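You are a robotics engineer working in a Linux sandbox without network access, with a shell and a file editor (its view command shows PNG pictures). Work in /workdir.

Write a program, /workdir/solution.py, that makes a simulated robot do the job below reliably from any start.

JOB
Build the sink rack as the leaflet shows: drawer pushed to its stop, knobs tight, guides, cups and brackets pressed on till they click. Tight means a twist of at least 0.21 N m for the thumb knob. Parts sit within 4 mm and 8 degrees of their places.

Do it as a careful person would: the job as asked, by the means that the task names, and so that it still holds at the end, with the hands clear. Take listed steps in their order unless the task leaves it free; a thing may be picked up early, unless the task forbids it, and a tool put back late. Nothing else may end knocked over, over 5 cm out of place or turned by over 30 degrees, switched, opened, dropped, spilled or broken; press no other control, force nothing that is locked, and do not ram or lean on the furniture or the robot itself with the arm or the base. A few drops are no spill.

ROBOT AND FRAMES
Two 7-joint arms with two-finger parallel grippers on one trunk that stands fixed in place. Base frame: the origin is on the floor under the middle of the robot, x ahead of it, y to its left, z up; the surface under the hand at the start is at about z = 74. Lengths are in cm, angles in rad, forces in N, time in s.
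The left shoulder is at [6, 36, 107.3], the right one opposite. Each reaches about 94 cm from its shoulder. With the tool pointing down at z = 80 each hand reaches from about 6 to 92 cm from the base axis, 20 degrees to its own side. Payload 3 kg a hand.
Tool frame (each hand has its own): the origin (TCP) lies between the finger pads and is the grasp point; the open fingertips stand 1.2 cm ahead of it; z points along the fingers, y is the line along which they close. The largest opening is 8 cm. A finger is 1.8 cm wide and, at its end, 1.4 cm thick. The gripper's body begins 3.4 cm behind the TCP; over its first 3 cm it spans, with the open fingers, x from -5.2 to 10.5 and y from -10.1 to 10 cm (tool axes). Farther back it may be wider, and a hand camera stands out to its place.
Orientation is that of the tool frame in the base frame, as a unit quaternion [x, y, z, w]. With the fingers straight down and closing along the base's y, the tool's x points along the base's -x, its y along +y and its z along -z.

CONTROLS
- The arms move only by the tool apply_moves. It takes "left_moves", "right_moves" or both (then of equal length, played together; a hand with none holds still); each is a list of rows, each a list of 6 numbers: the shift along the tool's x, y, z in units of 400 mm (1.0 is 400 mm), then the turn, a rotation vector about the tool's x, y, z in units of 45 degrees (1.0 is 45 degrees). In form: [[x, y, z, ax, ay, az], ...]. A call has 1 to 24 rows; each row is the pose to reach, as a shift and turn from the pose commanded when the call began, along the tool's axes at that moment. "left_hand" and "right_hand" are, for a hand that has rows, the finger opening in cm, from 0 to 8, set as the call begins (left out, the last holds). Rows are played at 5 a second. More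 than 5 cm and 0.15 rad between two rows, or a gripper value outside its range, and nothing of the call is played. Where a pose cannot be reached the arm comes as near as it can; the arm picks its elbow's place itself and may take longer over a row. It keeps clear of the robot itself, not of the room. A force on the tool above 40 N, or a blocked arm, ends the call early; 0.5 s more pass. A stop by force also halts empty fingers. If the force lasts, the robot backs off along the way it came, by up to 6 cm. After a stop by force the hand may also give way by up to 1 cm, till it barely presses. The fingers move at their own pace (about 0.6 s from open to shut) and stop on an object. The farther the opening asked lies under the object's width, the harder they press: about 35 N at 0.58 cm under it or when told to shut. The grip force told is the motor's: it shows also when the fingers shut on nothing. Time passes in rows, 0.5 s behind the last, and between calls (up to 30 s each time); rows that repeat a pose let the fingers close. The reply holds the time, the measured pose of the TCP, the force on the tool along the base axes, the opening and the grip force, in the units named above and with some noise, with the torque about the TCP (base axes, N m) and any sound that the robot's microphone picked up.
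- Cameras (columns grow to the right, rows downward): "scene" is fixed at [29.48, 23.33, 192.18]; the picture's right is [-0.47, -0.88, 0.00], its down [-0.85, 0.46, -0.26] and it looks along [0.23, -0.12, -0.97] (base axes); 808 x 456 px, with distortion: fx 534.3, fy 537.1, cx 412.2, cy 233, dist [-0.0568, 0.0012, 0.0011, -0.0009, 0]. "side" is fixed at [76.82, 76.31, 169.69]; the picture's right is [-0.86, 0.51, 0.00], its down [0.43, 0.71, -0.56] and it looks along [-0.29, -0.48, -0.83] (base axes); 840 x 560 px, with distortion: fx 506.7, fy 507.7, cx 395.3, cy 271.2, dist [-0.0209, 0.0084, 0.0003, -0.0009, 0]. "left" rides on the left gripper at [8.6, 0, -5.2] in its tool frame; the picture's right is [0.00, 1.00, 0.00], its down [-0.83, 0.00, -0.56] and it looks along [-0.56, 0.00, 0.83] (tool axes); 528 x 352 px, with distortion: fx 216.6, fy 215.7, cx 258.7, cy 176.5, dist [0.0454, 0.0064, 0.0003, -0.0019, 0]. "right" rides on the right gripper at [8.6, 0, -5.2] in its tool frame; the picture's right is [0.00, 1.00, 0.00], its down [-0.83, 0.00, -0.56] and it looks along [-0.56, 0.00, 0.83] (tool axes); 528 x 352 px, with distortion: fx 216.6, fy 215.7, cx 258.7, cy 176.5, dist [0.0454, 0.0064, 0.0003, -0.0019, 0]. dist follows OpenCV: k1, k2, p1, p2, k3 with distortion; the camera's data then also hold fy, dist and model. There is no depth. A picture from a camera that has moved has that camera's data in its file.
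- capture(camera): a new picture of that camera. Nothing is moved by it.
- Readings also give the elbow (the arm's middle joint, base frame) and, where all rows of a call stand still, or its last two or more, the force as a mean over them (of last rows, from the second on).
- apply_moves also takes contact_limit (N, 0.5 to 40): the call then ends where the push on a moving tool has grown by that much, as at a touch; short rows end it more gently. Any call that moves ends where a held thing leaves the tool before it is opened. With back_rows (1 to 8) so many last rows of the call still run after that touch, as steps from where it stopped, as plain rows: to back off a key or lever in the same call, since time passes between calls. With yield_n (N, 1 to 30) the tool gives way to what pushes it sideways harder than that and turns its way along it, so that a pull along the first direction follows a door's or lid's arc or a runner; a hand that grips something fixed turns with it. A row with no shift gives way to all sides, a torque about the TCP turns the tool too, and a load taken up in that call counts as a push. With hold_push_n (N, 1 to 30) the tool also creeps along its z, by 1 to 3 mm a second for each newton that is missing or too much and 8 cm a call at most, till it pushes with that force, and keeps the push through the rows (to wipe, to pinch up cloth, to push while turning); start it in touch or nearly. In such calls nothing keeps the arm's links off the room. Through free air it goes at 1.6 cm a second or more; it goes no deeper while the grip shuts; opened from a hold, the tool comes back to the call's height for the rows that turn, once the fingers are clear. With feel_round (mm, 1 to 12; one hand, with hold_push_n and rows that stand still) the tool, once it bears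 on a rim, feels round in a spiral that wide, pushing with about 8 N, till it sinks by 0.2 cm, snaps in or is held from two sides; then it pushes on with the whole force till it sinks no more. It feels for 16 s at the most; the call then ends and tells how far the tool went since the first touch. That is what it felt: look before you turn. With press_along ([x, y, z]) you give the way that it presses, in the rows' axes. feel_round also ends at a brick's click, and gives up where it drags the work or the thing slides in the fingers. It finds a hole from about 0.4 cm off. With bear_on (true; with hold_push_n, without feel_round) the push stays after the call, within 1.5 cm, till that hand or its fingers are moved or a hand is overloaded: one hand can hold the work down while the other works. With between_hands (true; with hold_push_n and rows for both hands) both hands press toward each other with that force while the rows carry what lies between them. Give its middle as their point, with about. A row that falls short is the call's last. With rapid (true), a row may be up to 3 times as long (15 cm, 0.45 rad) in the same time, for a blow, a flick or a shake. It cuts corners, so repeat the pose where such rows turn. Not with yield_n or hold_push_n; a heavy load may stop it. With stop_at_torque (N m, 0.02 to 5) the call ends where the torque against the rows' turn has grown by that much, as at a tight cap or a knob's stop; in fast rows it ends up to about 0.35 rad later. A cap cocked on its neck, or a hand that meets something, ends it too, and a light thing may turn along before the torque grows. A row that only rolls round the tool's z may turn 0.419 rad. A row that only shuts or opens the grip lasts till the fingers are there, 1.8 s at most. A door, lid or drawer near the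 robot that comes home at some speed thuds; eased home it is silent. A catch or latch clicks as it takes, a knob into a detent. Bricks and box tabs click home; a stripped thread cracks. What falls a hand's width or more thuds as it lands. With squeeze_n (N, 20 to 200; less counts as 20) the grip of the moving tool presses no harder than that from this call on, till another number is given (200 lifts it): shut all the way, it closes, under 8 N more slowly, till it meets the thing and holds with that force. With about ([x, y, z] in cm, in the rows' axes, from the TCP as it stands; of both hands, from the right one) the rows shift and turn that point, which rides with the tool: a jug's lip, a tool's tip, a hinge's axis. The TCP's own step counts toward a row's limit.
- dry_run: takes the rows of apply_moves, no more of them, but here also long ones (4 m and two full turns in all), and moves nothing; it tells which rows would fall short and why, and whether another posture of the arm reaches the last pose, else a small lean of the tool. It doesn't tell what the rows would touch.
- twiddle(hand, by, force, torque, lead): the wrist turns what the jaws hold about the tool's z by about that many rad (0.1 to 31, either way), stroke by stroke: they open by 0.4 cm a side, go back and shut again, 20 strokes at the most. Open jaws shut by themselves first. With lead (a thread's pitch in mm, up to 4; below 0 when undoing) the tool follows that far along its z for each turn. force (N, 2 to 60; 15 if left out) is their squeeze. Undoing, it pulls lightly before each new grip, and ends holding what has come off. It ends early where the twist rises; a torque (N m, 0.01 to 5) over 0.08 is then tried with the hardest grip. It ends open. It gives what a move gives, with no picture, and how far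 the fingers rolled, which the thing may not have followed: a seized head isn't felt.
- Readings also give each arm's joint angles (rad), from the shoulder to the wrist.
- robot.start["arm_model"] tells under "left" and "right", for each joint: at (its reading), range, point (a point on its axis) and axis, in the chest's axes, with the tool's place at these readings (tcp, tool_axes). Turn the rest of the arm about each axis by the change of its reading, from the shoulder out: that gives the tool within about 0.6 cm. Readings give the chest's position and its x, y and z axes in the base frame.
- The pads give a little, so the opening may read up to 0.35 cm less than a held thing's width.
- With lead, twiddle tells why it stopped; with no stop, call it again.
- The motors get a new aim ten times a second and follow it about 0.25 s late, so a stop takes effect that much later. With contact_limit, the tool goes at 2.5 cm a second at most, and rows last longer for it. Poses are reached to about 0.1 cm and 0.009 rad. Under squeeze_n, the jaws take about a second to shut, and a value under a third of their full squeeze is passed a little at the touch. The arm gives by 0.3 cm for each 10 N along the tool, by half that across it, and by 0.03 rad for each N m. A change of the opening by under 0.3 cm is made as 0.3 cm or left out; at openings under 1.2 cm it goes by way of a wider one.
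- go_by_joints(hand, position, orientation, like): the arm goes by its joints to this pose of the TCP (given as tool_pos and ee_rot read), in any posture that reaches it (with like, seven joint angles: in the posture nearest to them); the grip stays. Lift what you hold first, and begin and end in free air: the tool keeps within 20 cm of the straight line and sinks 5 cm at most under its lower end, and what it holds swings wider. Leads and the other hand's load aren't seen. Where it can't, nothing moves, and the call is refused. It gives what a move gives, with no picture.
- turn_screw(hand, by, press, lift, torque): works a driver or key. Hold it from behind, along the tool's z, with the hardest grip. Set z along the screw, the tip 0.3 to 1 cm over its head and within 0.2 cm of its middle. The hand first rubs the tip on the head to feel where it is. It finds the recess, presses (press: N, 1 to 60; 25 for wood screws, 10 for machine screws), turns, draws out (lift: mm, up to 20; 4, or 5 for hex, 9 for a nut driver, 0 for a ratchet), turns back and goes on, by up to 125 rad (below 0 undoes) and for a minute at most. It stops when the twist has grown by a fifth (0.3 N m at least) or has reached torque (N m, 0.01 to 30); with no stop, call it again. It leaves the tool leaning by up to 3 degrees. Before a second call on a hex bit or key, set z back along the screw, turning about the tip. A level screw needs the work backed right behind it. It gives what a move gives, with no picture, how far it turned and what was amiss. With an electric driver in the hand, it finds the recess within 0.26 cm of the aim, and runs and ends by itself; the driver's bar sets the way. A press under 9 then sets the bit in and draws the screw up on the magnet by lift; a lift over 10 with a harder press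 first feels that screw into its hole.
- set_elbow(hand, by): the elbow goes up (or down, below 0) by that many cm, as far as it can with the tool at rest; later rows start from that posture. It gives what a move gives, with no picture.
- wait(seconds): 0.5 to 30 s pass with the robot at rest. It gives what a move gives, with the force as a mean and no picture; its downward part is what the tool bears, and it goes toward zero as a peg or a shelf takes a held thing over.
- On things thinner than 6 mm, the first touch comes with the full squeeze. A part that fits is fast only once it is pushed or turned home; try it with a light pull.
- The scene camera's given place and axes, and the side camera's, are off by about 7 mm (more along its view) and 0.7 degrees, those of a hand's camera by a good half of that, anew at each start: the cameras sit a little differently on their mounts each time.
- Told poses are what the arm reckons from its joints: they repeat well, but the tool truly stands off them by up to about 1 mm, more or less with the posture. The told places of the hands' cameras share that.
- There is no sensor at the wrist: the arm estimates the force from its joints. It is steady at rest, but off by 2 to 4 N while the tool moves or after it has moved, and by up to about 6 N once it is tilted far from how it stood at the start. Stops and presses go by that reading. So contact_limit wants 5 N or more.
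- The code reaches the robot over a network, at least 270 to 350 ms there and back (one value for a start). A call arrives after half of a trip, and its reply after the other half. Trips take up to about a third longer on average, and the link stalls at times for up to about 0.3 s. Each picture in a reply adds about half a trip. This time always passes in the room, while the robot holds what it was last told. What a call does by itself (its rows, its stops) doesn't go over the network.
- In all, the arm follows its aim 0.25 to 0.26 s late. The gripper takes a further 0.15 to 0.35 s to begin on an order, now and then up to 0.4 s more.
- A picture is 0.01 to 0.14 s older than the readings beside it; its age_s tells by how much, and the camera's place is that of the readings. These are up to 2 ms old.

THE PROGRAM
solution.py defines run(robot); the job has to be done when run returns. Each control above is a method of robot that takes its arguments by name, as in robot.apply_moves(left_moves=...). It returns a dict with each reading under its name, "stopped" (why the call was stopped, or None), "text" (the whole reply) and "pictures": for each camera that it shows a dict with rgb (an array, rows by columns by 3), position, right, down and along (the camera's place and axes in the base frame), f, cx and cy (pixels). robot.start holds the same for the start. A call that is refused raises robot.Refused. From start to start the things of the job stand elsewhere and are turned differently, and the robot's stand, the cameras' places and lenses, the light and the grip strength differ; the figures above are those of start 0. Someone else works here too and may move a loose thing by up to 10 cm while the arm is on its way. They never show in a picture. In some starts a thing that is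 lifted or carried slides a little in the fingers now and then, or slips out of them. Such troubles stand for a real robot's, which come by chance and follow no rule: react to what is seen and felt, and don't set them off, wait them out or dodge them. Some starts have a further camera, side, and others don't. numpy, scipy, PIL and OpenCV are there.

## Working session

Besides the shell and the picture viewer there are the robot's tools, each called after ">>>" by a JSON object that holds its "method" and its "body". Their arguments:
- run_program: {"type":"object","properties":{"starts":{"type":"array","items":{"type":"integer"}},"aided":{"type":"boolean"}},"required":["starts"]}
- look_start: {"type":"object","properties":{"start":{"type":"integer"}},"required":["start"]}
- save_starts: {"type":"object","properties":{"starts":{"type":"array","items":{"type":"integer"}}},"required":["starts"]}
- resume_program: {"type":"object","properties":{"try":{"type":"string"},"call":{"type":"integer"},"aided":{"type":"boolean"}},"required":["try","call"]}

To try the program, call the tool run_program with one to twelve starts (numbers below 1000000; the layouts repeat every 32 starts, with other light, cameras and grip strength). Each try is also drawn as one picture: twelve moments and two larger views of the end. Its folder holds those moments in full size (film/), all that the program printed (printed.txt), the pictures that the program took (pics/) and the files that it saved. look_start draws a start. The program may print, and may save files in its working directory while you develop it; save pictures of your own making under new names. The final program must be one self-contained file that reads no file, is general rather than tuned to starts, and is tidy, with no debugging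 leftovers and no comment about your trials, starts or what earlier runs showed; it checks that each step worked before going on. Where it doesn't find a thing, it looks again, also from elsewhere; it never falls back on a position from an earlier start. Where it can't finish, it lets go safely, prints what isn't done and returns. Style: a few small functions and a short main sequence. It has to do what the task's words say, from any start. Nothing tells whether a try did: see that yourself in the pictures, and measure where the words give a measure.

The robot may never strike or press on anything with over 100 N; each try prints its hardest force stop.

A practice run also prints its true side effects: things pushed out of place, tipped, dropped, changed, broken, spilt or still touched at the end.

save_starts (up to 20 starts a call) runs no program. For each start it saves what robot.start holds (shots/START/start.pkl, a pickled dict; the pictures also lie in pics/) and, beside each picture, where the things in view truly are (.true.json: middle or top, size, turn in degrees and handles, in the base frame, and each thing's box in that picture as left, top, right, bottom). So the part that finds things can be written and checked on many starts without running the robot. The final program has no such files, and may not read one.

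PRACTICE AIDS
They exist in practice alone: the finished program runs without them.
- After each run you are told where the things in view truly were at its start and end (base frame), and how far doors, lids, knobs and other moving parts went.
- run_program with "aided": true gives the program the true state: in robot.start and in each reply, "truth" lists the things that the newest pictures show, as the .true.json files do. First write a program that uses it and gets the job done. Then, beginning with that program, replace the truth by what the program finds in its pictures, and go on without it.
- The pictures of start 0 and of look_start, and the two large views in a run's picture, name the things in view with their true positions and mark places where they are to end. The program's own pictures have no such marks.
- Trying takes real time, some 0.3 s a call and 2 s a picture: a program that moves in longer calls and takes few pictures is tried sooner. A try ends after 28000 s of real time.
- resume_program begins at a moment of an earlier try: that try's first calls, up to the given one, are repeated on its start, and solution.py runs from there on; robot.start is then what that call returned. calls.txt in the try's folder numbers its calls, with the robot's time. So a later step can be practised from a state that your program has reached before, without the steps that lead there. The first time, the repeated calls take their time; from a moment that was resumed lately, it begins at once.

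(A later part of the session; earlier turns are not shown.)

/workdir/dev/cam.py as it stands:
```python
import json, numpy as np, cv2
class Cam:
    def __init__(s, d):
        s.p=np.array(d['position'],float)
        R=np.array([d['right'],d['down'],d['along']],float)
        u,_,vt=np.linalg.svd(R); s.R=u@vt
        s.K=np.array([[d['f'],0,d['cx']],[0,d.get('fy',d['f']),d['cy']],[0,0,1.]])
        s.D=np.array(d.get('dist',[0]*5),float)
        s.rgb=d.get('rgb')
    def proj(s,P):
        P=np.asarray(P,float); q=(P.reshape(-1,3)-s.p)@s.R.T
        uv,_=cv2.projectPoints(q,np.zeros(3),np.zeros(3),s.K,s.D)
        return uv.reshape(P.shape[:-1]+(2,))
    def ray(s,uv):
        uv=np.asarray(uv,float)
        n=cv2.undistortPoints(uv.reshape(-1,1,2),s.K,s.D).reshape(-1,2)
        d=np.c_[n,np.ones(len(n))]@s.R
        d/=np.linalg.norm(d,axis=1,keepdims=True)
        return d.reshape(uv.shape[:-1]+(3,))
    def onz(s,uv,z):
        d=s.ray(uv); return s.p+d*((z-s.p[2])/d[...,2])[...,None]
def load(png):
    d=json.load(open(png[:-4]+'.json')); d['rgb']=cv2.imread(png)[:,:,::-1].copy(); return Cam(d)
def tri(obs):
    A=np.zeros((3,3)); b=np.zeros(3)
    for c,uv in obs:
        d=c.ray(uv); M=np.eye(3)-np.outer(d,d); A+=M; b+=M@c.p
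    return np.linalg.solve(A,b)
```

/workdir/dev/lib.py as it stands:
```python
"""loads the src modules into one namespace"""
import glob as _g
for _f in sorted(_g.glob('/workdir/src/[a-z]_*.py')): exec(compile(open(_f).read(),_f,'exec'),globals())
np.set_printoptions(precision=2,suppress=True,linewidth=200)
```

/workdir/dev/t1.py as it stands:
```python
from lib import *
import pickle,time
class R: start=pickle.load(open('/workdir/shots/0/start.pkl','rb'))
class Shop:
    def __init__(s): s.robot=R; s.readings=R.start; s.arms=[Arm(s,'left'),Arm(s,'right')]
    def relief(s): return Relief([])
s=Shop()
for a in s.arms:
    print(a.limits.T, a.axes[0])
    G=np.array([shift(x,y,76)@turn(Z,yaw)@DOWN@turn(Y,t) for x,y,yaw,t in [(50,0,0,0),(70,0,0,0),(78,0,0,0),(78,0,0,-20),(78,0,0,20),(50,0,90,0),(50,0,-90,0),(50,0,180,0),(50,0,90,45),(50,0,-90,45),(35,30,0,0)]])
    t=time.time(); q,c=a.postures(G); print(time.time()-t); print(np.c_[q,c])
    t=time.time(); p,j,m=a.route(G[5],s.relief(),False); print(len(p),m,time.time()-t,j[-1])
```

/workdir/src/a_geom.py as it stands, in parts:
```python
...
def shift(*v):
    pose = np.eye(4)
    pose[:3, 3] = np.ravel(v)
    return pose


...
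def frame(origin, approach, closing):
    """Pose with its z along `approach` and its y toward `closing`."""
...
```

```bash
cd /workdir; cat solution.py | head -120; echo ------; cat dev/mont.py; echo -----; cat dev/crop.py; echo ----; cat dev/devfit.py
```

```text
import numpy as np, time, os
from scipy.spatial.transform import Rotation as Rot
DOWN=np.array([[-1.,0,0],[0,1,0],[0,0,-1]])
def rot(axis,deg):
    a=np.array({'x':[1,0,0],'y':[0,1,0],'z':[0,0,1]}[axis] if isinstance(axis,str) else axis,float)
    return Rot.from_rotvec(a/np.linalg.norm(a)*np.radians(deg)).as_matrix()
CAM_P=np.array([8.6,0,-5.2]); CAM_R=np.array([[0,1,0],[-0.83,0,-0.56],[-0.56,0,0.83]]); CAM_R=CAM_R/np.linalg.norm(CAM_R,axis=1,keepdims=True)
class Arm:
    def __init__(s,robot,name):
        s.robot=robot; s.n=name; s.take(robot.start)
    def take(s,r):
        s.r=r; s.p=np.array(r[s.n+'_tool_pos'],float); s.R=Rot.from_quat(r[s.n+'_ee_rot']).as_matrix(); return r
    def rows(s,way,step=4.5,turn=0.14):
        out=[]; p,R=s.p,s.R
        for q,Q in way:
            q=np.array(q,float); rv=Rot.from_matrix(R.T@Q).as_rotvec()
            n=int(max(1,np.ceil(np.linalg.norm(q-p)/step),np.ceil(np.linalg.norm(rv)/turn)))
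            for i in range(1,n+1): out.append((p+(q-p)*i/n,R@Rot.from_rotvec(rv*i/n).as_matrix()))
            p,R=q,Q
        return out
    def rel(s,poses):
        return [list(map(float,np.r_[s.R.T@(q-s.p)/40,Rot.from_matrix(s.R.T@Q).as_rotvec()/(np.pi/4)])) for q,Q in poses]
    def go(s,p=None,R=None,via=(),hand=None,step=4.5,hold=0,**kw):
        p=s.p if p is None else p; R=s.R if R is None else R
        poses=s.rows(list(via)+[(p,R)],step); poses+=[poses[-1]]*hold
        while poses:
            a={s.n+'_moves':s.rel(poses[:20])}; poses=poses[20:]
            if hand is not None: a[s.n+'_hand']=hand
            r=s.take(s.robot.apply_moves(**a,**kw))
            if r['stopped']: print('STOP',r['stopped']); break
        return r
    def look_pose(s,target,R,dist):
        along=R@CAM_R[2]
        return np.array(target,float)-along*dist-R@CAM_P
    def snap(s): return s.robot.capture(camera=s.n)
def both(L,Rr,pl,Rl,pr,Rq,hold=0,**kw):
    a=L.rows([(pl,Rl)]); b=Rr.rows([(pr,Rq)]); n=max(len(a),len(b))+hold
    a+=[a[-1]]*(n-len(a)); b+=[b[-1]]*(n-len(b))
    while a:
        r=L.robot.apply_moves(left_moves=L.rel(a[:20]),right_moves=Rr.rel(b[:20]),**kw); a=a[20:]; b=b[20:]
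        L.take(r); Rr.take(r)
        if r['stopped']: print('STOP',r['stopped']); break
    return r
def orbit(A,tg,d,yaws,pitch=0,safe=92):
    first=True
    for y in yaws:
        R=rot('z',y)@rot('y',-pitch)@DOWN
        p=A.look_pose(np.array(tg,float),R,d)
        if first:
            A.go([p[0],p[1],max(p[2],safe)],R,via=[([A.p[0],A.p[1],max(A.p[2],safe)],A.R)])
        first=False
        A.go(p,R,hold=1); r=A.snap(); c=r['pictures'][A.n]
        print('mount',(A.R.T@(c['position']-A.p)).round(2),(A.R.T@c['along']).round(3),(p-A.p).round(2))
def run(robot):
    L=Arm(robot,'left'); Rr=Arm(robot,'right')
    if abs(L.p[1]-19.9)<0.1:   # start 2
        L.go([50,55,108])
        orbit(Rr,[58.4,-14,80],15,[-60,0,60,120,180])
        orbit(Rr,[57,-13.6,79],16,[90,45,0],pitch=30)
        Rr.go([55,-35,108],DOWN,via=[([Rr.p[0],Rr.p[1],100],Rr.R)])
        orbit(L,[55.2,8.5,75.4],11.5,[90,30,-30,-90,-150],safe=100)
        orbit(L,[66,14,76],14,[-150,-90,0,60],safe=96)
        orbit(L,[79,41,77],13,[0,-90,-180],safe=100)
        orbit(L,[66,33,77],16,[-180,-135],safe=100)
        orbit(L,[60.3,28.4,86],13,[0,60,90],safe=100,pitch=15)
    else:
        L.go([50,55,108])
        orbit(Rr,[57,-22,75],14,[-90,-30,30,90],safe=92)
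        orbit(Rr,[42,-18,75.5],12.5,[90,30,-30,-90],safe=92)
        orbit(Rr,[54,-9,78],15,[-60,0,60],safe=92)
        Rr.go([50,-20,104],DOWN,via=[([Rr.p[0],Rr.p[1],100],Rr.R)])
        for w in (0,2,4,6,8): Rr.go(hand=w,hold=3); Rr.snap(); print(Rr.r['right_width'])
        # hand against hand
        RL=np.array([[0,-1.,0],[0,0,-1],[1,0,0]]); RR=np.array([[0,1.,0],[0,0,1],[1,0,0]])
        Rr.go([48,-12,105],rot('z',90)@DOWN); L.go([48,25,105],rot('z',-90)@DOWN)
        print(Rr.R.round(2),L.R.round(2))
        R1=rot('x',45)@rot('z',90)@DOWN; R2=rot('x',-45)@rot('z',-90)@DOWN
        Rr.go([48,-3,105],R1,hand=2); L.go([48,12,105],R2,hand=5); Rr.snap(); L.snap()
        rows=L.rel([(np.array([48,y,105.]),R2) for y in (6,4,3,2,1,0,-1,-2,-3,-4,-5)])
        t=time.time(); r=robot.dry_run(left_moves=rows); print(time.time()-t,r)
        R2=rot('x',-45)@rot('z',0)@DOWN
        L.go([48,15,105],R2)
        rows=L.rel([(np.array([48,y,105.]),R2) for y in (9,8,7,6,5,4,3,2,1,0,-1,-2,-3,-4,-5)])
        print(robot.dry_run(left_moves=rows)['text'])
        t=time.time(); c=L.r['clock']
        r=L.take(robot.go_by_joints(hand='left',position=[50,40,105],orientation=[0.707,0.707,0,0])); print(time.time()-t,c,r['text'])
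------
import cv2,glob,numpy as np,sys,argparse
a=argparse.ArgumentParser(); a.add_argument('run'); a.add_argument('-i',default=':'); a.add_argument('-c',type=int,default=3); a.add_argument('-s',type=float,default=1); a.add_argument('-o',default='a'); a.add_argument('-f',action='store_true'); a.add_argument('-g',type=float,default=1.0); a.add_argument('-k',default='')
a=a.parse_args()
run=glob.glob('/workdir/runs/%03d_*'%int(a.run))[0]
fs=[f for f in sorted(glob.glob(run+'/pics/*%s.png'%a.k),key=lambda f:int(f.split('/')[-1].split('_')[0])) if '/000_' not in f]
idx=list(range(len(fs)))
if ':' in a.i: idx=eval('idx[%s]'%a.i)
else: idx=[idx[int(x)] for x in a.i.split(',')]
ims=[]
for i in idx:
    im=cv2.imread(fs[i])
    if im.shape[:2]!=(352,528): im=cv2.resize(im,(528,352),interpolation=cv2.INTER_AREA)
    elif a.f: im=im[::-1,::-1].copy()
    im=(255*(im/255.)**(1/a.g)).astype(np.uint8)
    im=cv2.resize(im,None,fx=a.s,fy=a.s,interpolation=cv2.INTER_CUBIC)
    cv2.putText(im,'%d %s'%(i,fs[i].split('/')[-1][:-4]),(4,14),0,0.5,(0,255,255),1); ims.append(im)
while len(ims)%a.c: ims.append(ims[0]*0)
cv2.imwrite('/workdir/v/%s.png'%a.o,np.vstack([np.hstack(ims[i:i+a.c]) for i in range(0,len(ims),a.c)])); print(len(fs))
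-----
import cv2,glob,numpy as np,sys
sys.path.insert(0,'/workdir/dev')
from cam import *
def pics(run,k=''):
    run=sorted(glob.glob('/workdir/runs/%03d_*'%run))[0] if isinstance(run,int) else '/workdir/runs/'+run
    return [f for f in sorted(glob.glob(run+'/pics/*%s.png'%k),key=lambda f:int(f.split('/')[-1].split('_')[0])) if '/000_' not in f]
def crop(c,P,half,s,g=1.3):
    u,v=c.proj(P); r=half*c.K[0,0]/((np.array(P)-c.p)@c.R[2])
    k=s/(2*r); M=np.array([[-k,0,s/2+k*u],[0,-k,s/2+k*v]])
    im=cv2.warpAffine(c.rgb[:,:,::-1],M,(s,s),flags=cv2.INTER_CUBIC)
    return (255*(im/255.)**(1/g)).astype(np.uint8),M
def grid(ims,n):
    ims=list(ims)
    while len(ims)%n: ims.append(ims[0]*0)
    return np.vstack([np.hstack(ims[i:i+n]) for i in range(0,len(ims),n)])
----
"""offline bundle with dimensions"""
import sys; sys.path.insert(0,'/workdir/src'); sys.path.insert(0,'/workdir/dev')
from old_geom import *
import json,glob
from crop import pics,grid
class V:
    def __init__(s,png):
        d=json.load(open(png[:-4]+'.json')); s.name=png; s.arm='left' if 'left' in png else 'right'
        s.rgb=cv2.imread(png)[:,:,::-1].copy(); s.img=cv2.GaussianBlur(s.rgb.astype(np.float32),(0,0),0.6)
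        R=np.array([d['right'],d['down'],d['along']]).T; u,_,vt=np.linalg.svd(R)
        s.told=shift(d['position']); s.told[:3,:3]=u@vt; s.fix=np.eye(4); s.own=np.eye(4)
        s.f=np.array([d['f'],d['fy']]); s.c=np.array([d['cx'],d['cy']]); s.D=d['dist']
    @property
    def pose(s): return s.told@s.fix@s.own
    def pix(s,q):
        n=q[:,:2]/q[:,2:]; r=(n**2).sum(1,keepdims=True); k1,k2,p1,p2,k3=s.D; x,y=n[:,:1],n[:,1:]
        return (n*(1+r*(k1+r*(k2+r*k3)))+np.c_[2*p1*x*y+p2*(r+2*x*x),p1*(r+2*y*y)+2*p2*x*y])*s.f+s.c
    def proj(s,P): return s.pix(carry(inv(s.pose),np.reshape(P,(-1,3))))
    def ray(s,uv):
        K=np.array([[s.f[0],0,s.c[0]],[0,s.f[1],s.c[1]],[0,0,1]])
        n=cv2.undistortPoints(np.array(uv,float).reshape(-1,1,2),K,np.array(s.D,float)).reshape(-1,2)
        return unit(np.c_[n,np.ones(len(n))]@s.pose[:3,:3].T)
    def onz(s,uv,z):
        d=s.ray(uv); p=s.pose[:3,3]; return p+d*((z-p[2])/d[:,2:])
def match(v,uv,nrm,L):
    s=np.arange(-L-1,L+1.01,0.5); tan=nrm[:,::-1]*[1,-1]
    prof=0
    for t in (-1.,0,1.):
        m=(uv[:,None]+s[None,:,None]*nrm[:,None]+t*tan[:,None]).astype(np.float32)
        prof=prof+cv2.remap(v.img,m[...,0],m[...,1],cv2.INTER_CUBIC,borderMode=cv2.BORDER_REPLICATE)/3
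    g=np.linalg.norm(prof[:,2:]-prof[:,:-2],axis=2); s=s[1:-1]
    pk=(g[:,1:-1]>=g[:,:-2])&(g[:,1:-1]>g[:,2:])
    sc=np.where(pk,g[:,1:-1]*np.exp(-0.5*(s[1:-1]/(0.6*L))**2),0); k=sc.argmax(1); i=np.arange(len(k))
    a,b,c=g[i,k],g[i,k+1],g[i,k+2]
    off=s[k+1]+0.25*(a-c)/np.minimum(a-2*b+c,-1e-6)
    st=np.where(sc[i,k]>0,b,0)
    return np.where(st>0,off,0),st
def samples(v,shape,pose,occ=()):
    eye=v.pose[:3,3]; i=shape.seen_from(carry(inv(pose),eye)); P=carry(pose,shape.points[i])
    q=carry(inv(v.pose),P); ok=q[:,2]>2
    for sh,po in occ: ok&=~sh.hides(carry(inv(po),P),carry(inv(po),eye))
    i,P,q=i[ok],P[ok],q[ok]
    uv=v.pix(q); t=v.proj(P+0.01*shape.along[i]@pose[:3,:3].T)-uv
    ok=(uv>3).all(1)&(uv<[524,348]).all(1)&(np.abs(q[:,:2]/q[:,2:])<1.5).all(1)
    if getattr(v,'mask',None) is not None:
        u=np.clip(uv.round().astype(int),0,[527,351]); ok&=~v.mask[u[:,1],u[:,0]]
    t=unit(t+1e-12); return i[ok],P[ok],uv[ok],(t[:,::-1]*[1,-1])[ok]
def finger_mask():
    m=np.zeros((352,528),np.uint8)
    cv2.fillPoly(m,[np.array([(55,352),(112,280),(118,242),(176,242),(182,305),(140,352)]),np.array([(375,352),(325,305),(330,242),(400,242),(410,285),(480,352)])],1)
    return m>0
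def bundle(items,views,Ls=(6,6,4,3,2,2,1.5,1.5),calib=True,own=None,verbose=True):
    """items: dict(make=fn(**dims)->Shape, dims={}, free=[names], pose, sig=6 prior sigmas, views=[..])"""
    arms=sorted({v.arm for v in views})
    for it in items: it.setdefault('dims',{}); it.setdefault('free',[]); it.setdefault('pose0',it['pose'].copy()); it['shape']=it['make'](**it['dims'])
    for L in Ls:
        cols={}; n=0
        for k,it in enumerate(items): cols[k]=n; n+=6
        for it in items:
            for f in it['free']:
                if (it['make'],f) not in cols: cols[it['make'],f]=n; n+=1
        for a in arms: cols[a]=n; n+=6
        for v in views: cols[v]=n; n+=6
        H=np.zeros((n,n)); b=np.zeros(n); stats=[]
        for k,it in enumerate(items):
            sh=it['shape']; dP={}
            for f in it['free']:
                s2=it['make'](**{**it['dims'],f:it['dims'][f]+0.002})
                from scipy.spatial import cKDTree
                d,j=cKDTree(np.c_[s2.points,s2.along*0.1]).query(np.c_[sh.points,sh.along*0.1])
                dP[f]=np.where(d[:,None]<0.01,(s2.points[j]-sh.points)/0.002,0)
            for v in it['views']:
                i,P,uv,nr=samples(v,sh,it['pose'],it.get('occ',()))
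                if len(i)<3: continue
                r,st=match(v,uv,nr,L); w=st**2/(st**2+12**2)/(1+(r/(0.35*L))**2)**2/0.5**2
                if 'mw' in it: w*=np.where(sh.is_mark[i],it['mw'],1)
                q=carry(inv(v.pose),P); gq=np.c_[nr*v.f/q[:,2:],-((nr*v.f*q[:,:2]).sum(1)/q[:,2]**2)]
                gw=gq@v.pose[:3,:3].T; go=gw@it['pose'][:3,:3]
                J=np.zeros((len(i),n)); J[:,cols[k]:cols[k]+6]=np.c_[gw,np.cross(P-it['pose'][:3,3],gw)]
                for f in it['free']: J[:,cols[it['make'],f]]=(go*dP[f][i]).sum(1)
                Jc=-np.c_[gq,np.cross(q,gq)]; J[:,cols[v.arm]:cols[v.arm]+6]=Jc; J[:,cols[v]:cols[v]+6]=Jc
                H+=J.T@(J*w[:,None]); b+=J.T@(w*r); stats.append(np.sqrt((w*r*r).sum()/(w.sum()+1e-9)))
            e=np.r_[it['pose'][:3,3]-it['pose0'][:3,3],twist(it['pose']@inv(it['pose0']))[3:]]; s=1/np.array(it.get('sig',[9,9,9,1,1,1]))**2
            c=cols[k]; H[c:c+6,c:c+6]+=np.diag(s); b[c:c+6]-=s*e
        for a in arms:
            c=cols[a]; s=1/np.array([.4]*3+[.008]*3)**2*(1 if calib else 1e9); H[c:c+6,c:c+6]+=np.diag(s)
            if calib: b[c:c+6]-=s*twist([v for v in views if v.arm==a][0].fix)
        for v in views:
            c=cols[v]; s=1/np.array([own or 1e-5]*3+[(own or 1e-5)/100]*3)**2; H[c:c+6,c:c+6]+=np.diag(s); b[c:c+6]-=s*twist(v.own)
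        d=np.linalg.solve(H+np.eye(n)*1,b)
        for k,it in enumerate(items):
            e=d[cols[k]:cols[k]+6]; p=it['pose'][:3,3]+e[:3]; it['pose']=untwist(e)@it['pose']; it['pose'][:3,3]=p
            if it['free']:
                it['dims']={**it['dims'],**{f:it['dims'][f]+d[cols[it['make'],f]] for f in it['free']}}; it['shape']=it['make'](**it['dims'])
        for v in views: v.fix=v.fix@untwist(d[cols[v.arm]:cols[v.arm]+6]); v.own=v.own@untwist(d[cols[v]:cols[v]+6])
    if verbose:
        print('rms',np.mean(stats).round(3))
        for a in arms: t=twist([v for v in views if v.arm==a][0].fix); print(a,t[:3].round(3),np.degrees(t[3:]).round(2))
        for it in items: print(it['make'].__name__,it['pose'][:3,3].round(2),Rotation.from_matrix(it['pose'][:3,:3]).as_euler('ZYX',degrees=True).round(2),{k:round(float(x),3) for k,x in it['dims'].items()})
def show(v,items,s=440,g=1.4,pad=1.15,focus=None,half=None,dots=True):
    it=items[0]; c=focus if focus is not None else carry(it['pose'],it['shape'].middle)
    uv0=v.proj(c)[0]; r=(half or it['shape'].radius*pad)*v.f[0]/carry(inv(v.pose),c)[2]; k=s/2/r
    M=np.array([[-k,0,s/2+k*uv0[0]],[0,-k,s/2+k*uv0[1]]]); im=cv2.warpAffine(v.rgb[:,:,::-1],M,(s,s),flags=cv2.INTER_CUBIC)
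    im=(255*(im/255.)**(1/g)).astype(np.uint8)
    for it in items if dots else ():
        i,P,uv,nr=samples(v,it['shape'],it['pose'],it.get('occ',()))
        for u in uv@M[:,:2].T+M[:,2]: cv2.circle(im,(int(u[0]*16),int(u[1]*16)),16,(255,255,0),-1,cv2.LINE_AA,4)
    return im
```

View /workdir/start0/pics/000_scene.png

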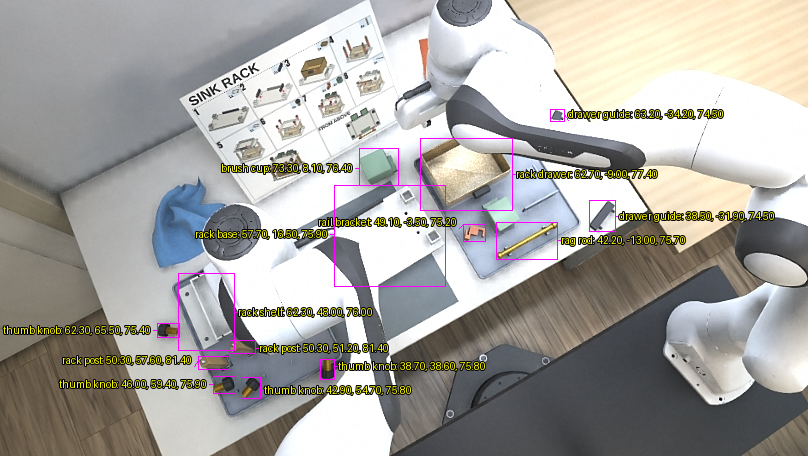

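View /workdir/start0/pics/000_side.png

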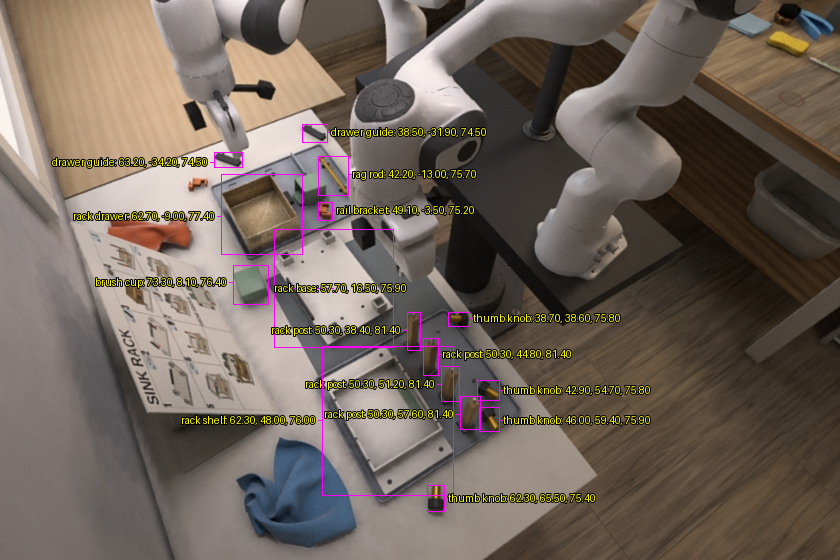

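```bash
cd /workdir; ls v | head -100; python dev/mont.py 8 -c 3 -s 1 -f -o a; ls runs/004_start0/pics runs/005_start0/pics | head -60
```

```text
a.png
all_truth.txt
b.png
c.png
sc0.png
sc1.png
sc2.png
sc3.png
8
runs/004_start0/pics:
000_left.json
000_left.png
000_right.json
000_right.png
000_scene.json
000_scene.png
000_side.json
000_side.png
004_left.json
004_left.png
006_left.json
006_left.png
008_left.json
008_left.png
011_left.json
011_left.png
013_left.json
013_left.png
015_left.json
015_left.png
018_left.json
018_left.png
020_left.json
020_left.png
023_left.json
023_left.png
025_left.json
025_left.png
027_left.json
027_left.png
030_left.json
030_left.png

runs/005_start0/pics:
000_left.json
000_left.png
000_right.json
000_right.png
000_scene.json
000_scene.png
000_side.json
000_side.png
005_left.json
005_left.png
007_left.json
007_left.png
010_left.json
010_left.png
012_left.json
012_left.png
015_left.json
015_left.png
017_left.json
017_left.png
019_left.json
019_left.png
022_left.json
022_left.png
024_left.json
```

View /workdir/v/a.png

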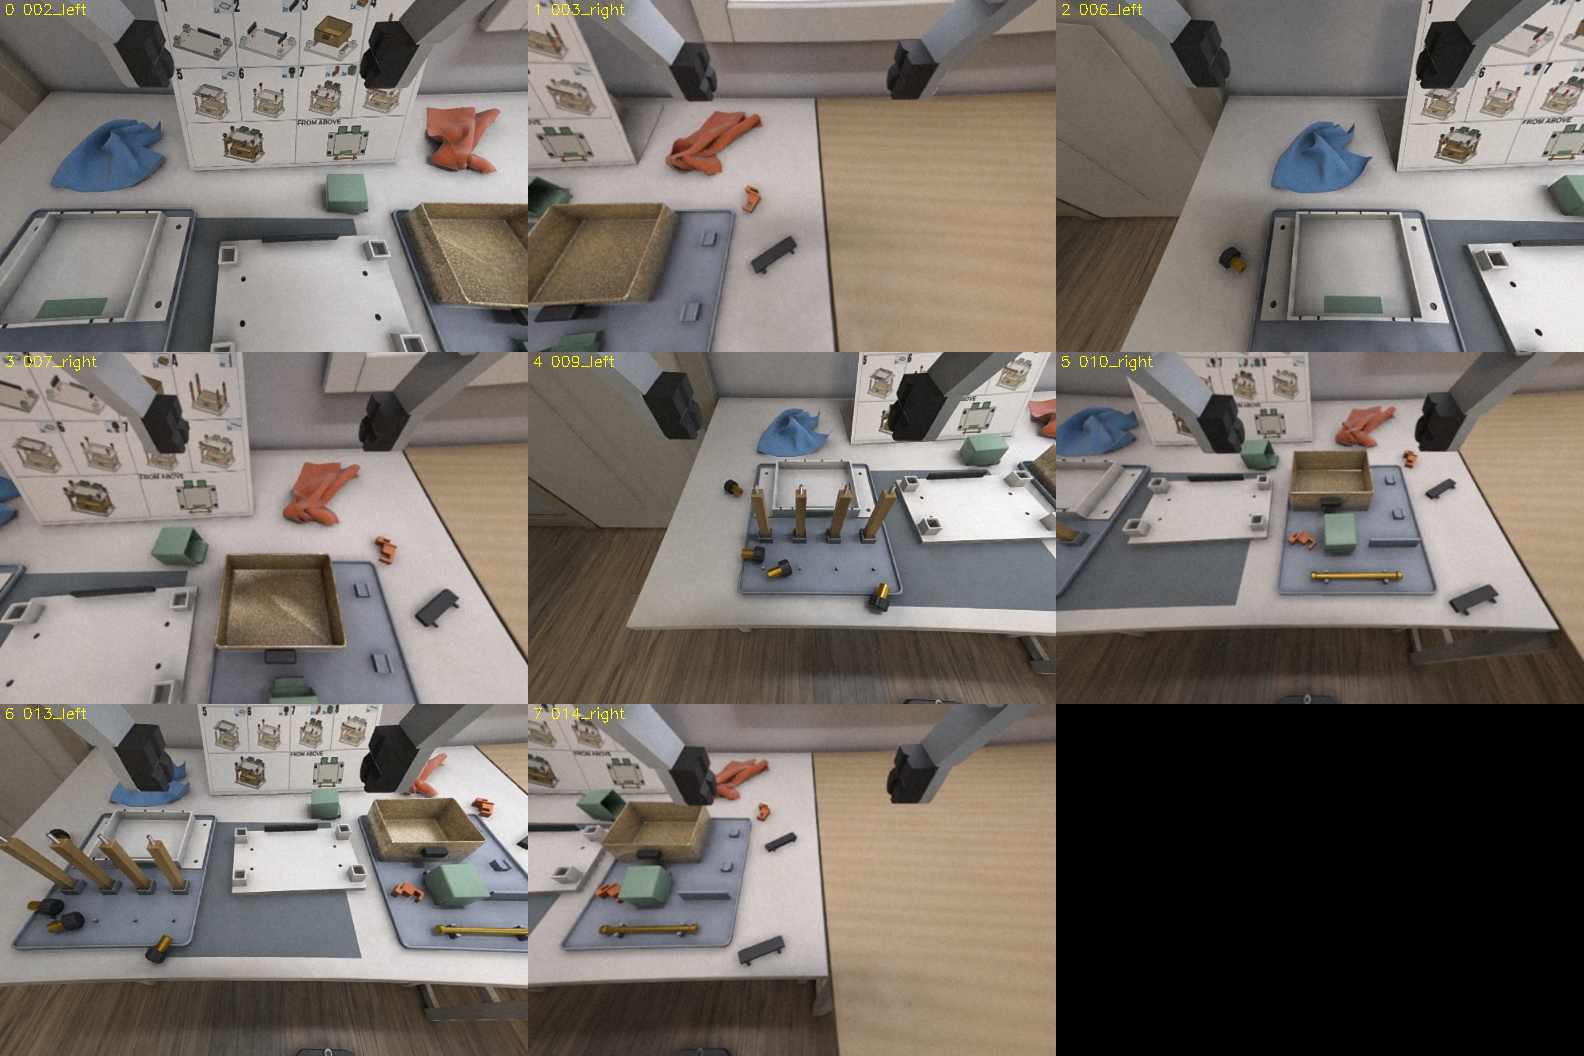

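```bash
cd /workdir; python dev/mont.py 5 -c 3 -s 1.2 -f -o a -i 0:9; cat shots/0/pics/*scene.true.json | head -60
```

```text
9
{"time_s": 0.0, "things": [{"name": "rack base", "centre": [57.7, 16.5, 75.9], "size": [25.2, 16.2, 3.8], "yaw": -87.0, "tilt": 0, "foot_top_z": [74.0, 77.8], "box": [334, 185, 445, 286]}, {"name": "rack drawer", "centre": [62.7, -9.0, 77.4], "size": [16.5, 14.6, 6.0], "yaw": -90.0, "tilt": 0, "foot_top_z": [74.4, 80.4], "box": [420, 138, 512, 210]}, {"name": "rack post", "centre": [50.3, 57.6, 81.4], "size": [1.6, 1.6, 14.1], "yaw": -90.0, "tilt": 0, "foot_top_z": [74.4, 88.5], "box": [198, 356, 229, 369]}, {"name": "rack post", "centre": [50.3, 51.2, 81.4], "size": [1.6, 1.6, 14.1], "yaw": -90.0, "tilt": 0, "foot_top_z": [74.4, 88.5], "box": [229, 340, 255, 353]}, {"name": "rack post", "centre": [50.3, 44.8, 81.4], "size": [1.6, 1.6, 14.1], "yaw": -90.0, "tilt": 0, "foot_top_z": [74.4, 88.5]}, {"name": "rack post", "centre": [50.3, 38.4, 81.4], "size": [1.6, 1.6, 14.1], "yaw": -90.0, "tilt": 0, "foot_top_z": [74.4, 88.5]}, {"name": "rack shelf", "centre": [62.3, 48.0, 76.0], "size": [25.0, 14.6, 3.2], "yaw": -90.0, "tilt": 0, "foot_top_z": [74.4, 77.6], "box": [178, 273, 234, 350]}, {"name": "rag rod", "centre": [42.2, -13.0, 75.7], "size": [15.4, 1.5, 1.5], "yaw": -90.0, "tilt": 9, "foot_top_z": [74.8, 76.6], "box": [496, 222, 557, 259]}, {"name": "drawer guide", "centre": [63.2, -34.2, 74.5], "size": [1.0, 7.6, 2.8], "yaw": 34.0, "tilt": 90, "foot_top_z": [74.0, 75.0], "box": [550, 109, 564, 121]}, {"name": "drawer guide", "centre": [38.5, -31.9, 74.5], "size": [1.0, 7.6, 2.8], "yaw": 21.0, "tilt": 90, "foot_top_z": [74.0, 75.0], "box": [589, 200, 615, 231]}, {"name": "thumb knob", "centre": [62.3, 65.5, 75.4], "size": [2.8, 2.8, 3.8], "yaw":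 144.0, "tilt": 90, "foot_top_z": [73.7, 77.1], "box": [157, 323, 179, 337]}, {"name": "thumb knob", "centre": [46.0, 59.4, 75.9], "size": [2.8, 2.8, 3.8], "yaw": -95.0, "tilt": 92, "foot_top_z": [74.4, 77.3], "box": [213, 376, 235, 393]}, {"name": "thumb knob", "centre": [42.9, 54.7, 75.8], "size": [2.8, 2.8, 3.8], "yaw": -156.0, "tilt": 90, "foot_top_z": [73.9, 77.7], "box": [241, 377, 260, 398]}, {"name": "thumb knob", "centre": [38.7, 38.6, 75.8], "size": [2.8, 2.8, 3.8], "yaw": 159.0, "tilt": 103, "foot_top_z": [74.0, 77.6], "box": [320, 359, 334, 379]}, {"name": "brush cup", "centre": [73.3, 8.1, 76.4], "size": [5.6, 5.4, 7.0], "yaw": -6.0, "tilt": 81, "foot_top_z": [73.2, 79.7], "box": [359, 148, 398, 185]}, {"name": "rail bracket", "centre": [49.1, -3.5, 75.2], "size": [1.8, 4.3, 3.4], "yaw": -130.0, "tilt": 90, "foot_top_z": [74.1, 76.3], "box": [463, 224, 485, 241]}]}
```

View /workdir/v/a.png

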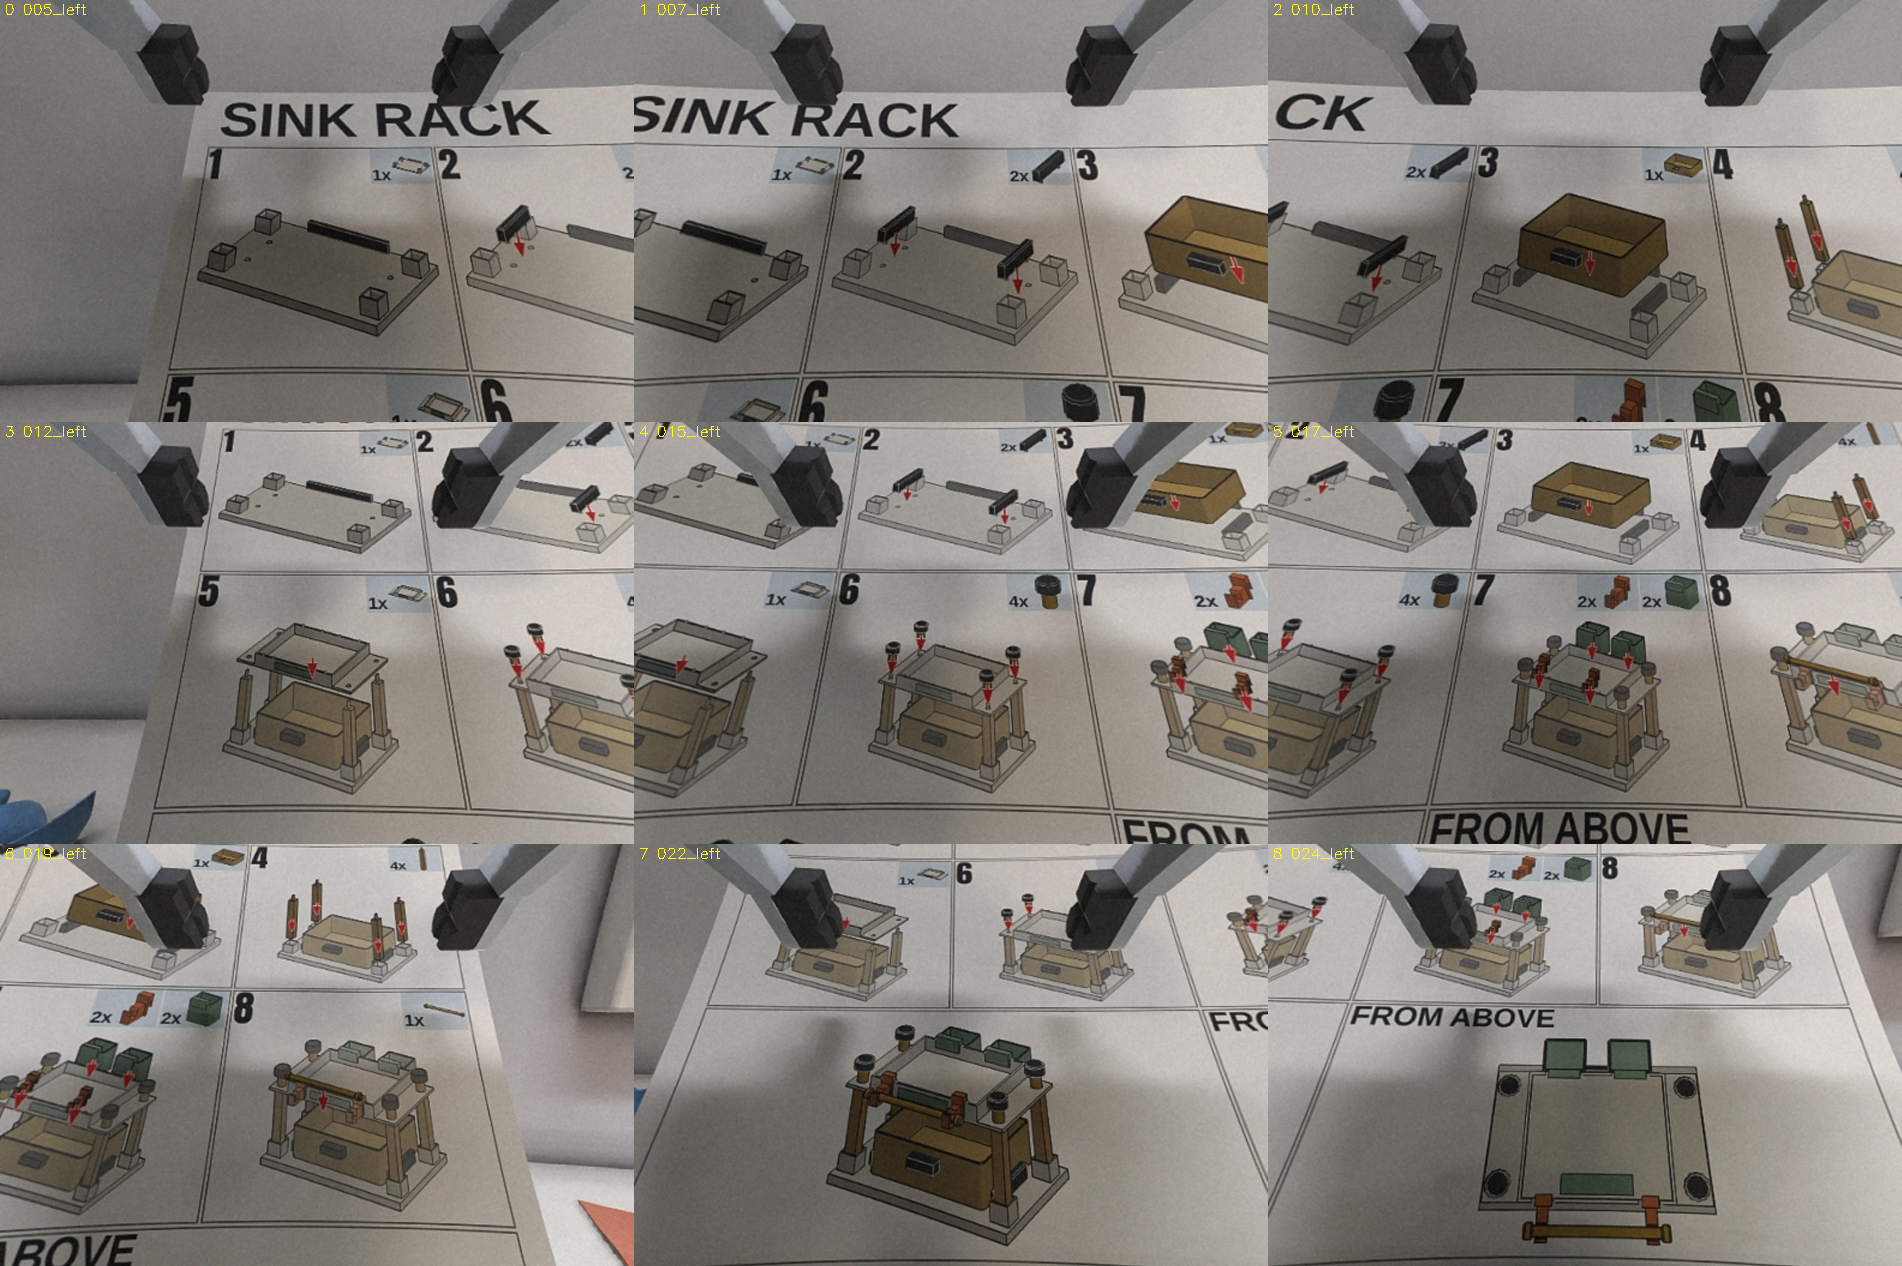

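```bash
cd /workdir/dev; python t1.py 2>&1 | head -60; python - <<'E'
import pickle,numpy as np
s=pickle.load(open('/workdir/shots/3/start.pkl','rb'))
for k,v in s.items():
    if k not in('pictures','text','arm_model'): print(k,v)
p=s['pictures']['left']
print({k:v for k,v in p.items() if k!='rgb'}, p['rgb'].dtype)
E
cat ../runs/010_start0/calls.txt | head -20; ls ../runs/010_start0
```

```text
[[-2.86 -1.73 -2.86  0.5  -2.86  0.15 -3.65]
 [ 2.86  1.73  2.86  3.04  2.86  3.    2.08]] [ 0.  0. -1.]
0.0043184757232666016
[[ 0.62  0.61  0.05  2.11 -0.08  0.42  0.74  0.42]
 [ 0.49  1.01  0.02  1.32 -0.03  0.81  0.53  0.  ]
 [ 0.46  1.48  0.01  0.5  -0.01  1.22  0.46   inf]
 [ 0.52  1.14 -0.07  1.18 -0.21  0.53  0.67  0.13]
 [ 0.42  1.66  0.12  0.5   0.02  1.82  0.43   inf]
 [ 0.91  0.63 -0.2   2.1   0.28  0.44  2.06   inf]
 [ 0.59  0.62  0.09  2.11 -0.12  0.42 -0.8   0.42]
 [ 0.53  0.62  0.14  2.11 -0.2   0.43 -2.32  0.41]
 [ 0.38  0.64  0.22  2.12  1.67  0.53  0.55  0.83]
 [ 0.87  0.89 -0.03  1.57 -0.48  1.35 -0.46  0.06]
 [ 0.2   0.23 -0.07  2.98 -0.24  0.15  0.37   inf]]
14 5.823685958314475 0.011986732482910156 [ 0.75  0.6  -0.06  2.12  0.08  0.43  2.08]
[[-2.86 -1.73 -2.86  0.5  -2.86  0.15 -3.65]
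 [ 2.86  1.73  2.86  3.04  2.86  3.    2.08]] [0. 0. 1.]
0.0035033226013183594
[[ 0.63  0.61  0.05  2.11 -0.08  0.42  0.74  0.43]
 [ 0.49  1.01  0.03  1.32 -0.03  0.81  0.53  0.  ]
 [ 0.46  1.48  0.01  0.5  -0.01  1.22  0.46   inf]
 [ 0.52  1.14 -0.07  1.18 -0.21  0.53  0.67  0.14]
 [ 0.42  1.66  0.13  0.5   0.02  1.83  0.43   inf]
 [ 0.59  0.62  0.09  2.11 -0.12  0.42 -0.8   0.42]
 [ 0.91  0.63 -0.2   2.1   0.28  0.44  2.06   inf]
 [ 0.74  0.61 -0.05  2.11  0.06  0.42 -2.5   0.42]
 [ 0.87  0.89 -0.03  1.57 -0.48  1.34 -0.46  0.06]
 [ 0.38  0.64  0.22  2.12  1.66  0.53  0.55  0.83]
 [ 1.09  0.97  0.08  1.41 -0.1   0.77  1.21  0.  ]]
13 0.0011349356441831741 0.009910821914672852 [ 0.47  0.61  0.2   2.11 -0.26  0.45 -0.71]
stopped None
clock 0.0
left_tool_pos [50.83, 30.5, 105.99]
left_ee_rot [0.0, 1.0, 0.0, 0.0]
left_wrist_force [0.0, 0.0, 0.0]
left_ft_torque [0.0, 0.0, 0.0]
left_width 8.01
left_grasp_force 0.0
left_joint angles [0.045, -0.274, 0.073, 2.402, 0.024, 1.014, 0.103]
left_elbow [5.3, 35.4, 139.9]
right_tool_pos [64.83, -17.3, 105.49]
right_ee_rot [0.0, 1.0, 0.0, -0.001]
right_wrist_force [0.0, 0.0, 0.0]
right_ft_torque [0.0, 0.0, 0.0]
right_width 8.01
right_grasp_force 0.1
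right_joint angles [0.234, 0.223, 0.08, 1.82, -0.019, 1.1, 0.321]
right_elbow [20.4, -31.9, 136.29]
chest position [0.02, -0.01, 107.3]
chest axes [[1.0, 0.0, 0.0], [0.0, 1.0, 0.0], [0.0, 0.0, 1.0]]
{'position': array([ 42.16,  30.52, 111.23]), 'right': array([-0.0016,  1.    , -0.001 ]), 'down': array([0.8268, 0.0019, 0.5626]), 'along': array([ 0.5626, -0.    , -0.8268]), 'f': 216.6, 'cx': 258.7, 'cy': 176.5, 'fy': 215.7, 'dist': array([ 0.0454,  0.0064,  0.0003, -0.0019,  0.    ]), 'model': 'radial', 'age_s': 0.091} uint8
1 1.7 s apply_moves
2 5.1 s apply_moves
3 6.8 s apply_moves
4 7.1 s capture
5 9.9 s apply_moves
6 10.2 s capture
7 12.9 s apply_moves
8 13.2 s capture
9 16.1 s apply_moves
10 16.4 s capture
11 19.0 s apply_moves
12 20.6 s apply_moves
13 21.0 s capture
14 23.8 s apply_moves
15 24.2 s capture
16 27.0 s apply_moves
17 27.3 s capture
18 30.1 s apply_moves
19 30.4 s capture
20 33.0 s apply_moves
calls.txt
film
film.png
pics
printed.txt
solution.py
```

```bash
cd /workdir/dev; python - <<'E'
from lib import *
import pickle
M=[]
for i in range(32):
    s=pickle.load(open(f'/workdir/shots/{i}/start.pkl','rb'))
    for side in('left','right'):
        T=shift(s[side+'_tool_pos']); T[:3,:3]=Rotation.from_quat(s[side+'_ee_rot']).as_matrix()
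        p=s['pictures'][side]; C=frame(p['position'],p['along'],p['down']); M.append(inv(T)@C)
M=np.array(M); np.set_printoptions(precision=4)
print(M[::2].mean(0),M[::2].std(0),M[1::2].mean(0),sep='\n')
E
cat ../runs/010_start0/printed.txt | head -20
```

```text
[[-0.     -0.8269 -0.5623  8.6516]
 [ 1.     -0.      0.      0.0045]
 [-0.     -0.5623  0.8269 -5.2326]
 [ 0.      0.      0.      1.    ]]
[[0.0011 0.0005 0.0008 0.035 ]
 [0.     0.001  0.0011 0.0305]
 [0.0011 0.0008 0.0005 0.0184]
 [0.     0.     0.     0.    ]]
[[ 0.0002 -0.8268 -0.5624  8.6348]
 [ 1.      0.0001  0.0003  0.0077]
 [-0.0002 -0.5624  0.8268 -5.2145]
 [ 0.      0.      0.      1.    ]]
mount [ 8.6  -0.11 -5.2 ] [-0.564  0.001  0.826] [ 0.03 -0.05 -0.01]
mount [ 8.72 -0.08 -5.19] [-0.562 -0.     0.827] [ 0.02  0.05 -0.03]
mount [ 8.74 -0.   -5.24] [-0.562 -0.001  0.827] [ 0.01 -0.08  0.06]
mount [ 8.66  0.09 -5.23] [-0.56   0.     0.829] [-0.03  0.07 -0.02]
mount [ 8.68  0.09 -5.21] [-0.562  0.001  0.827] [-0.02 -0.02  0.02]
mount [ 8.72  0.04 -5.24] [-0.561 -0.     0.828] [-0.01 -0.02  0.01]
mount [ 8.68 -0.07 -5.18] [-0.565 -0.     0.825] [-0.04 -0.   -0.03]
mount [ 8.61 -0.14 -5.22] [-0.565  0.001  0.826] [0.03 0.03 0.02]
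mount [ 8.65 -0.1  -5.24] [-0.562  0.002  0.827] [ 0.02  0.04 -0.02]
mount [ 8.74 -0.01 -5.23] [-0.561 -0.001  0.828] [-0.04 -0.04  0.04]
mount [ 8.73  0.05 -5.25] [-0.56  -0.001  0.828] [ 0.07  0.   -0.05]
0.0
2.0
4.0
6.0
8.0
[[ 0.01 -1.   -0.  ]
 [-1.   -0.01 -0.  ]
 [ 0.    0.   -1.  ]] [[ 0.    1.    0.  ]
 [ 1.   -0.    0.01]
```

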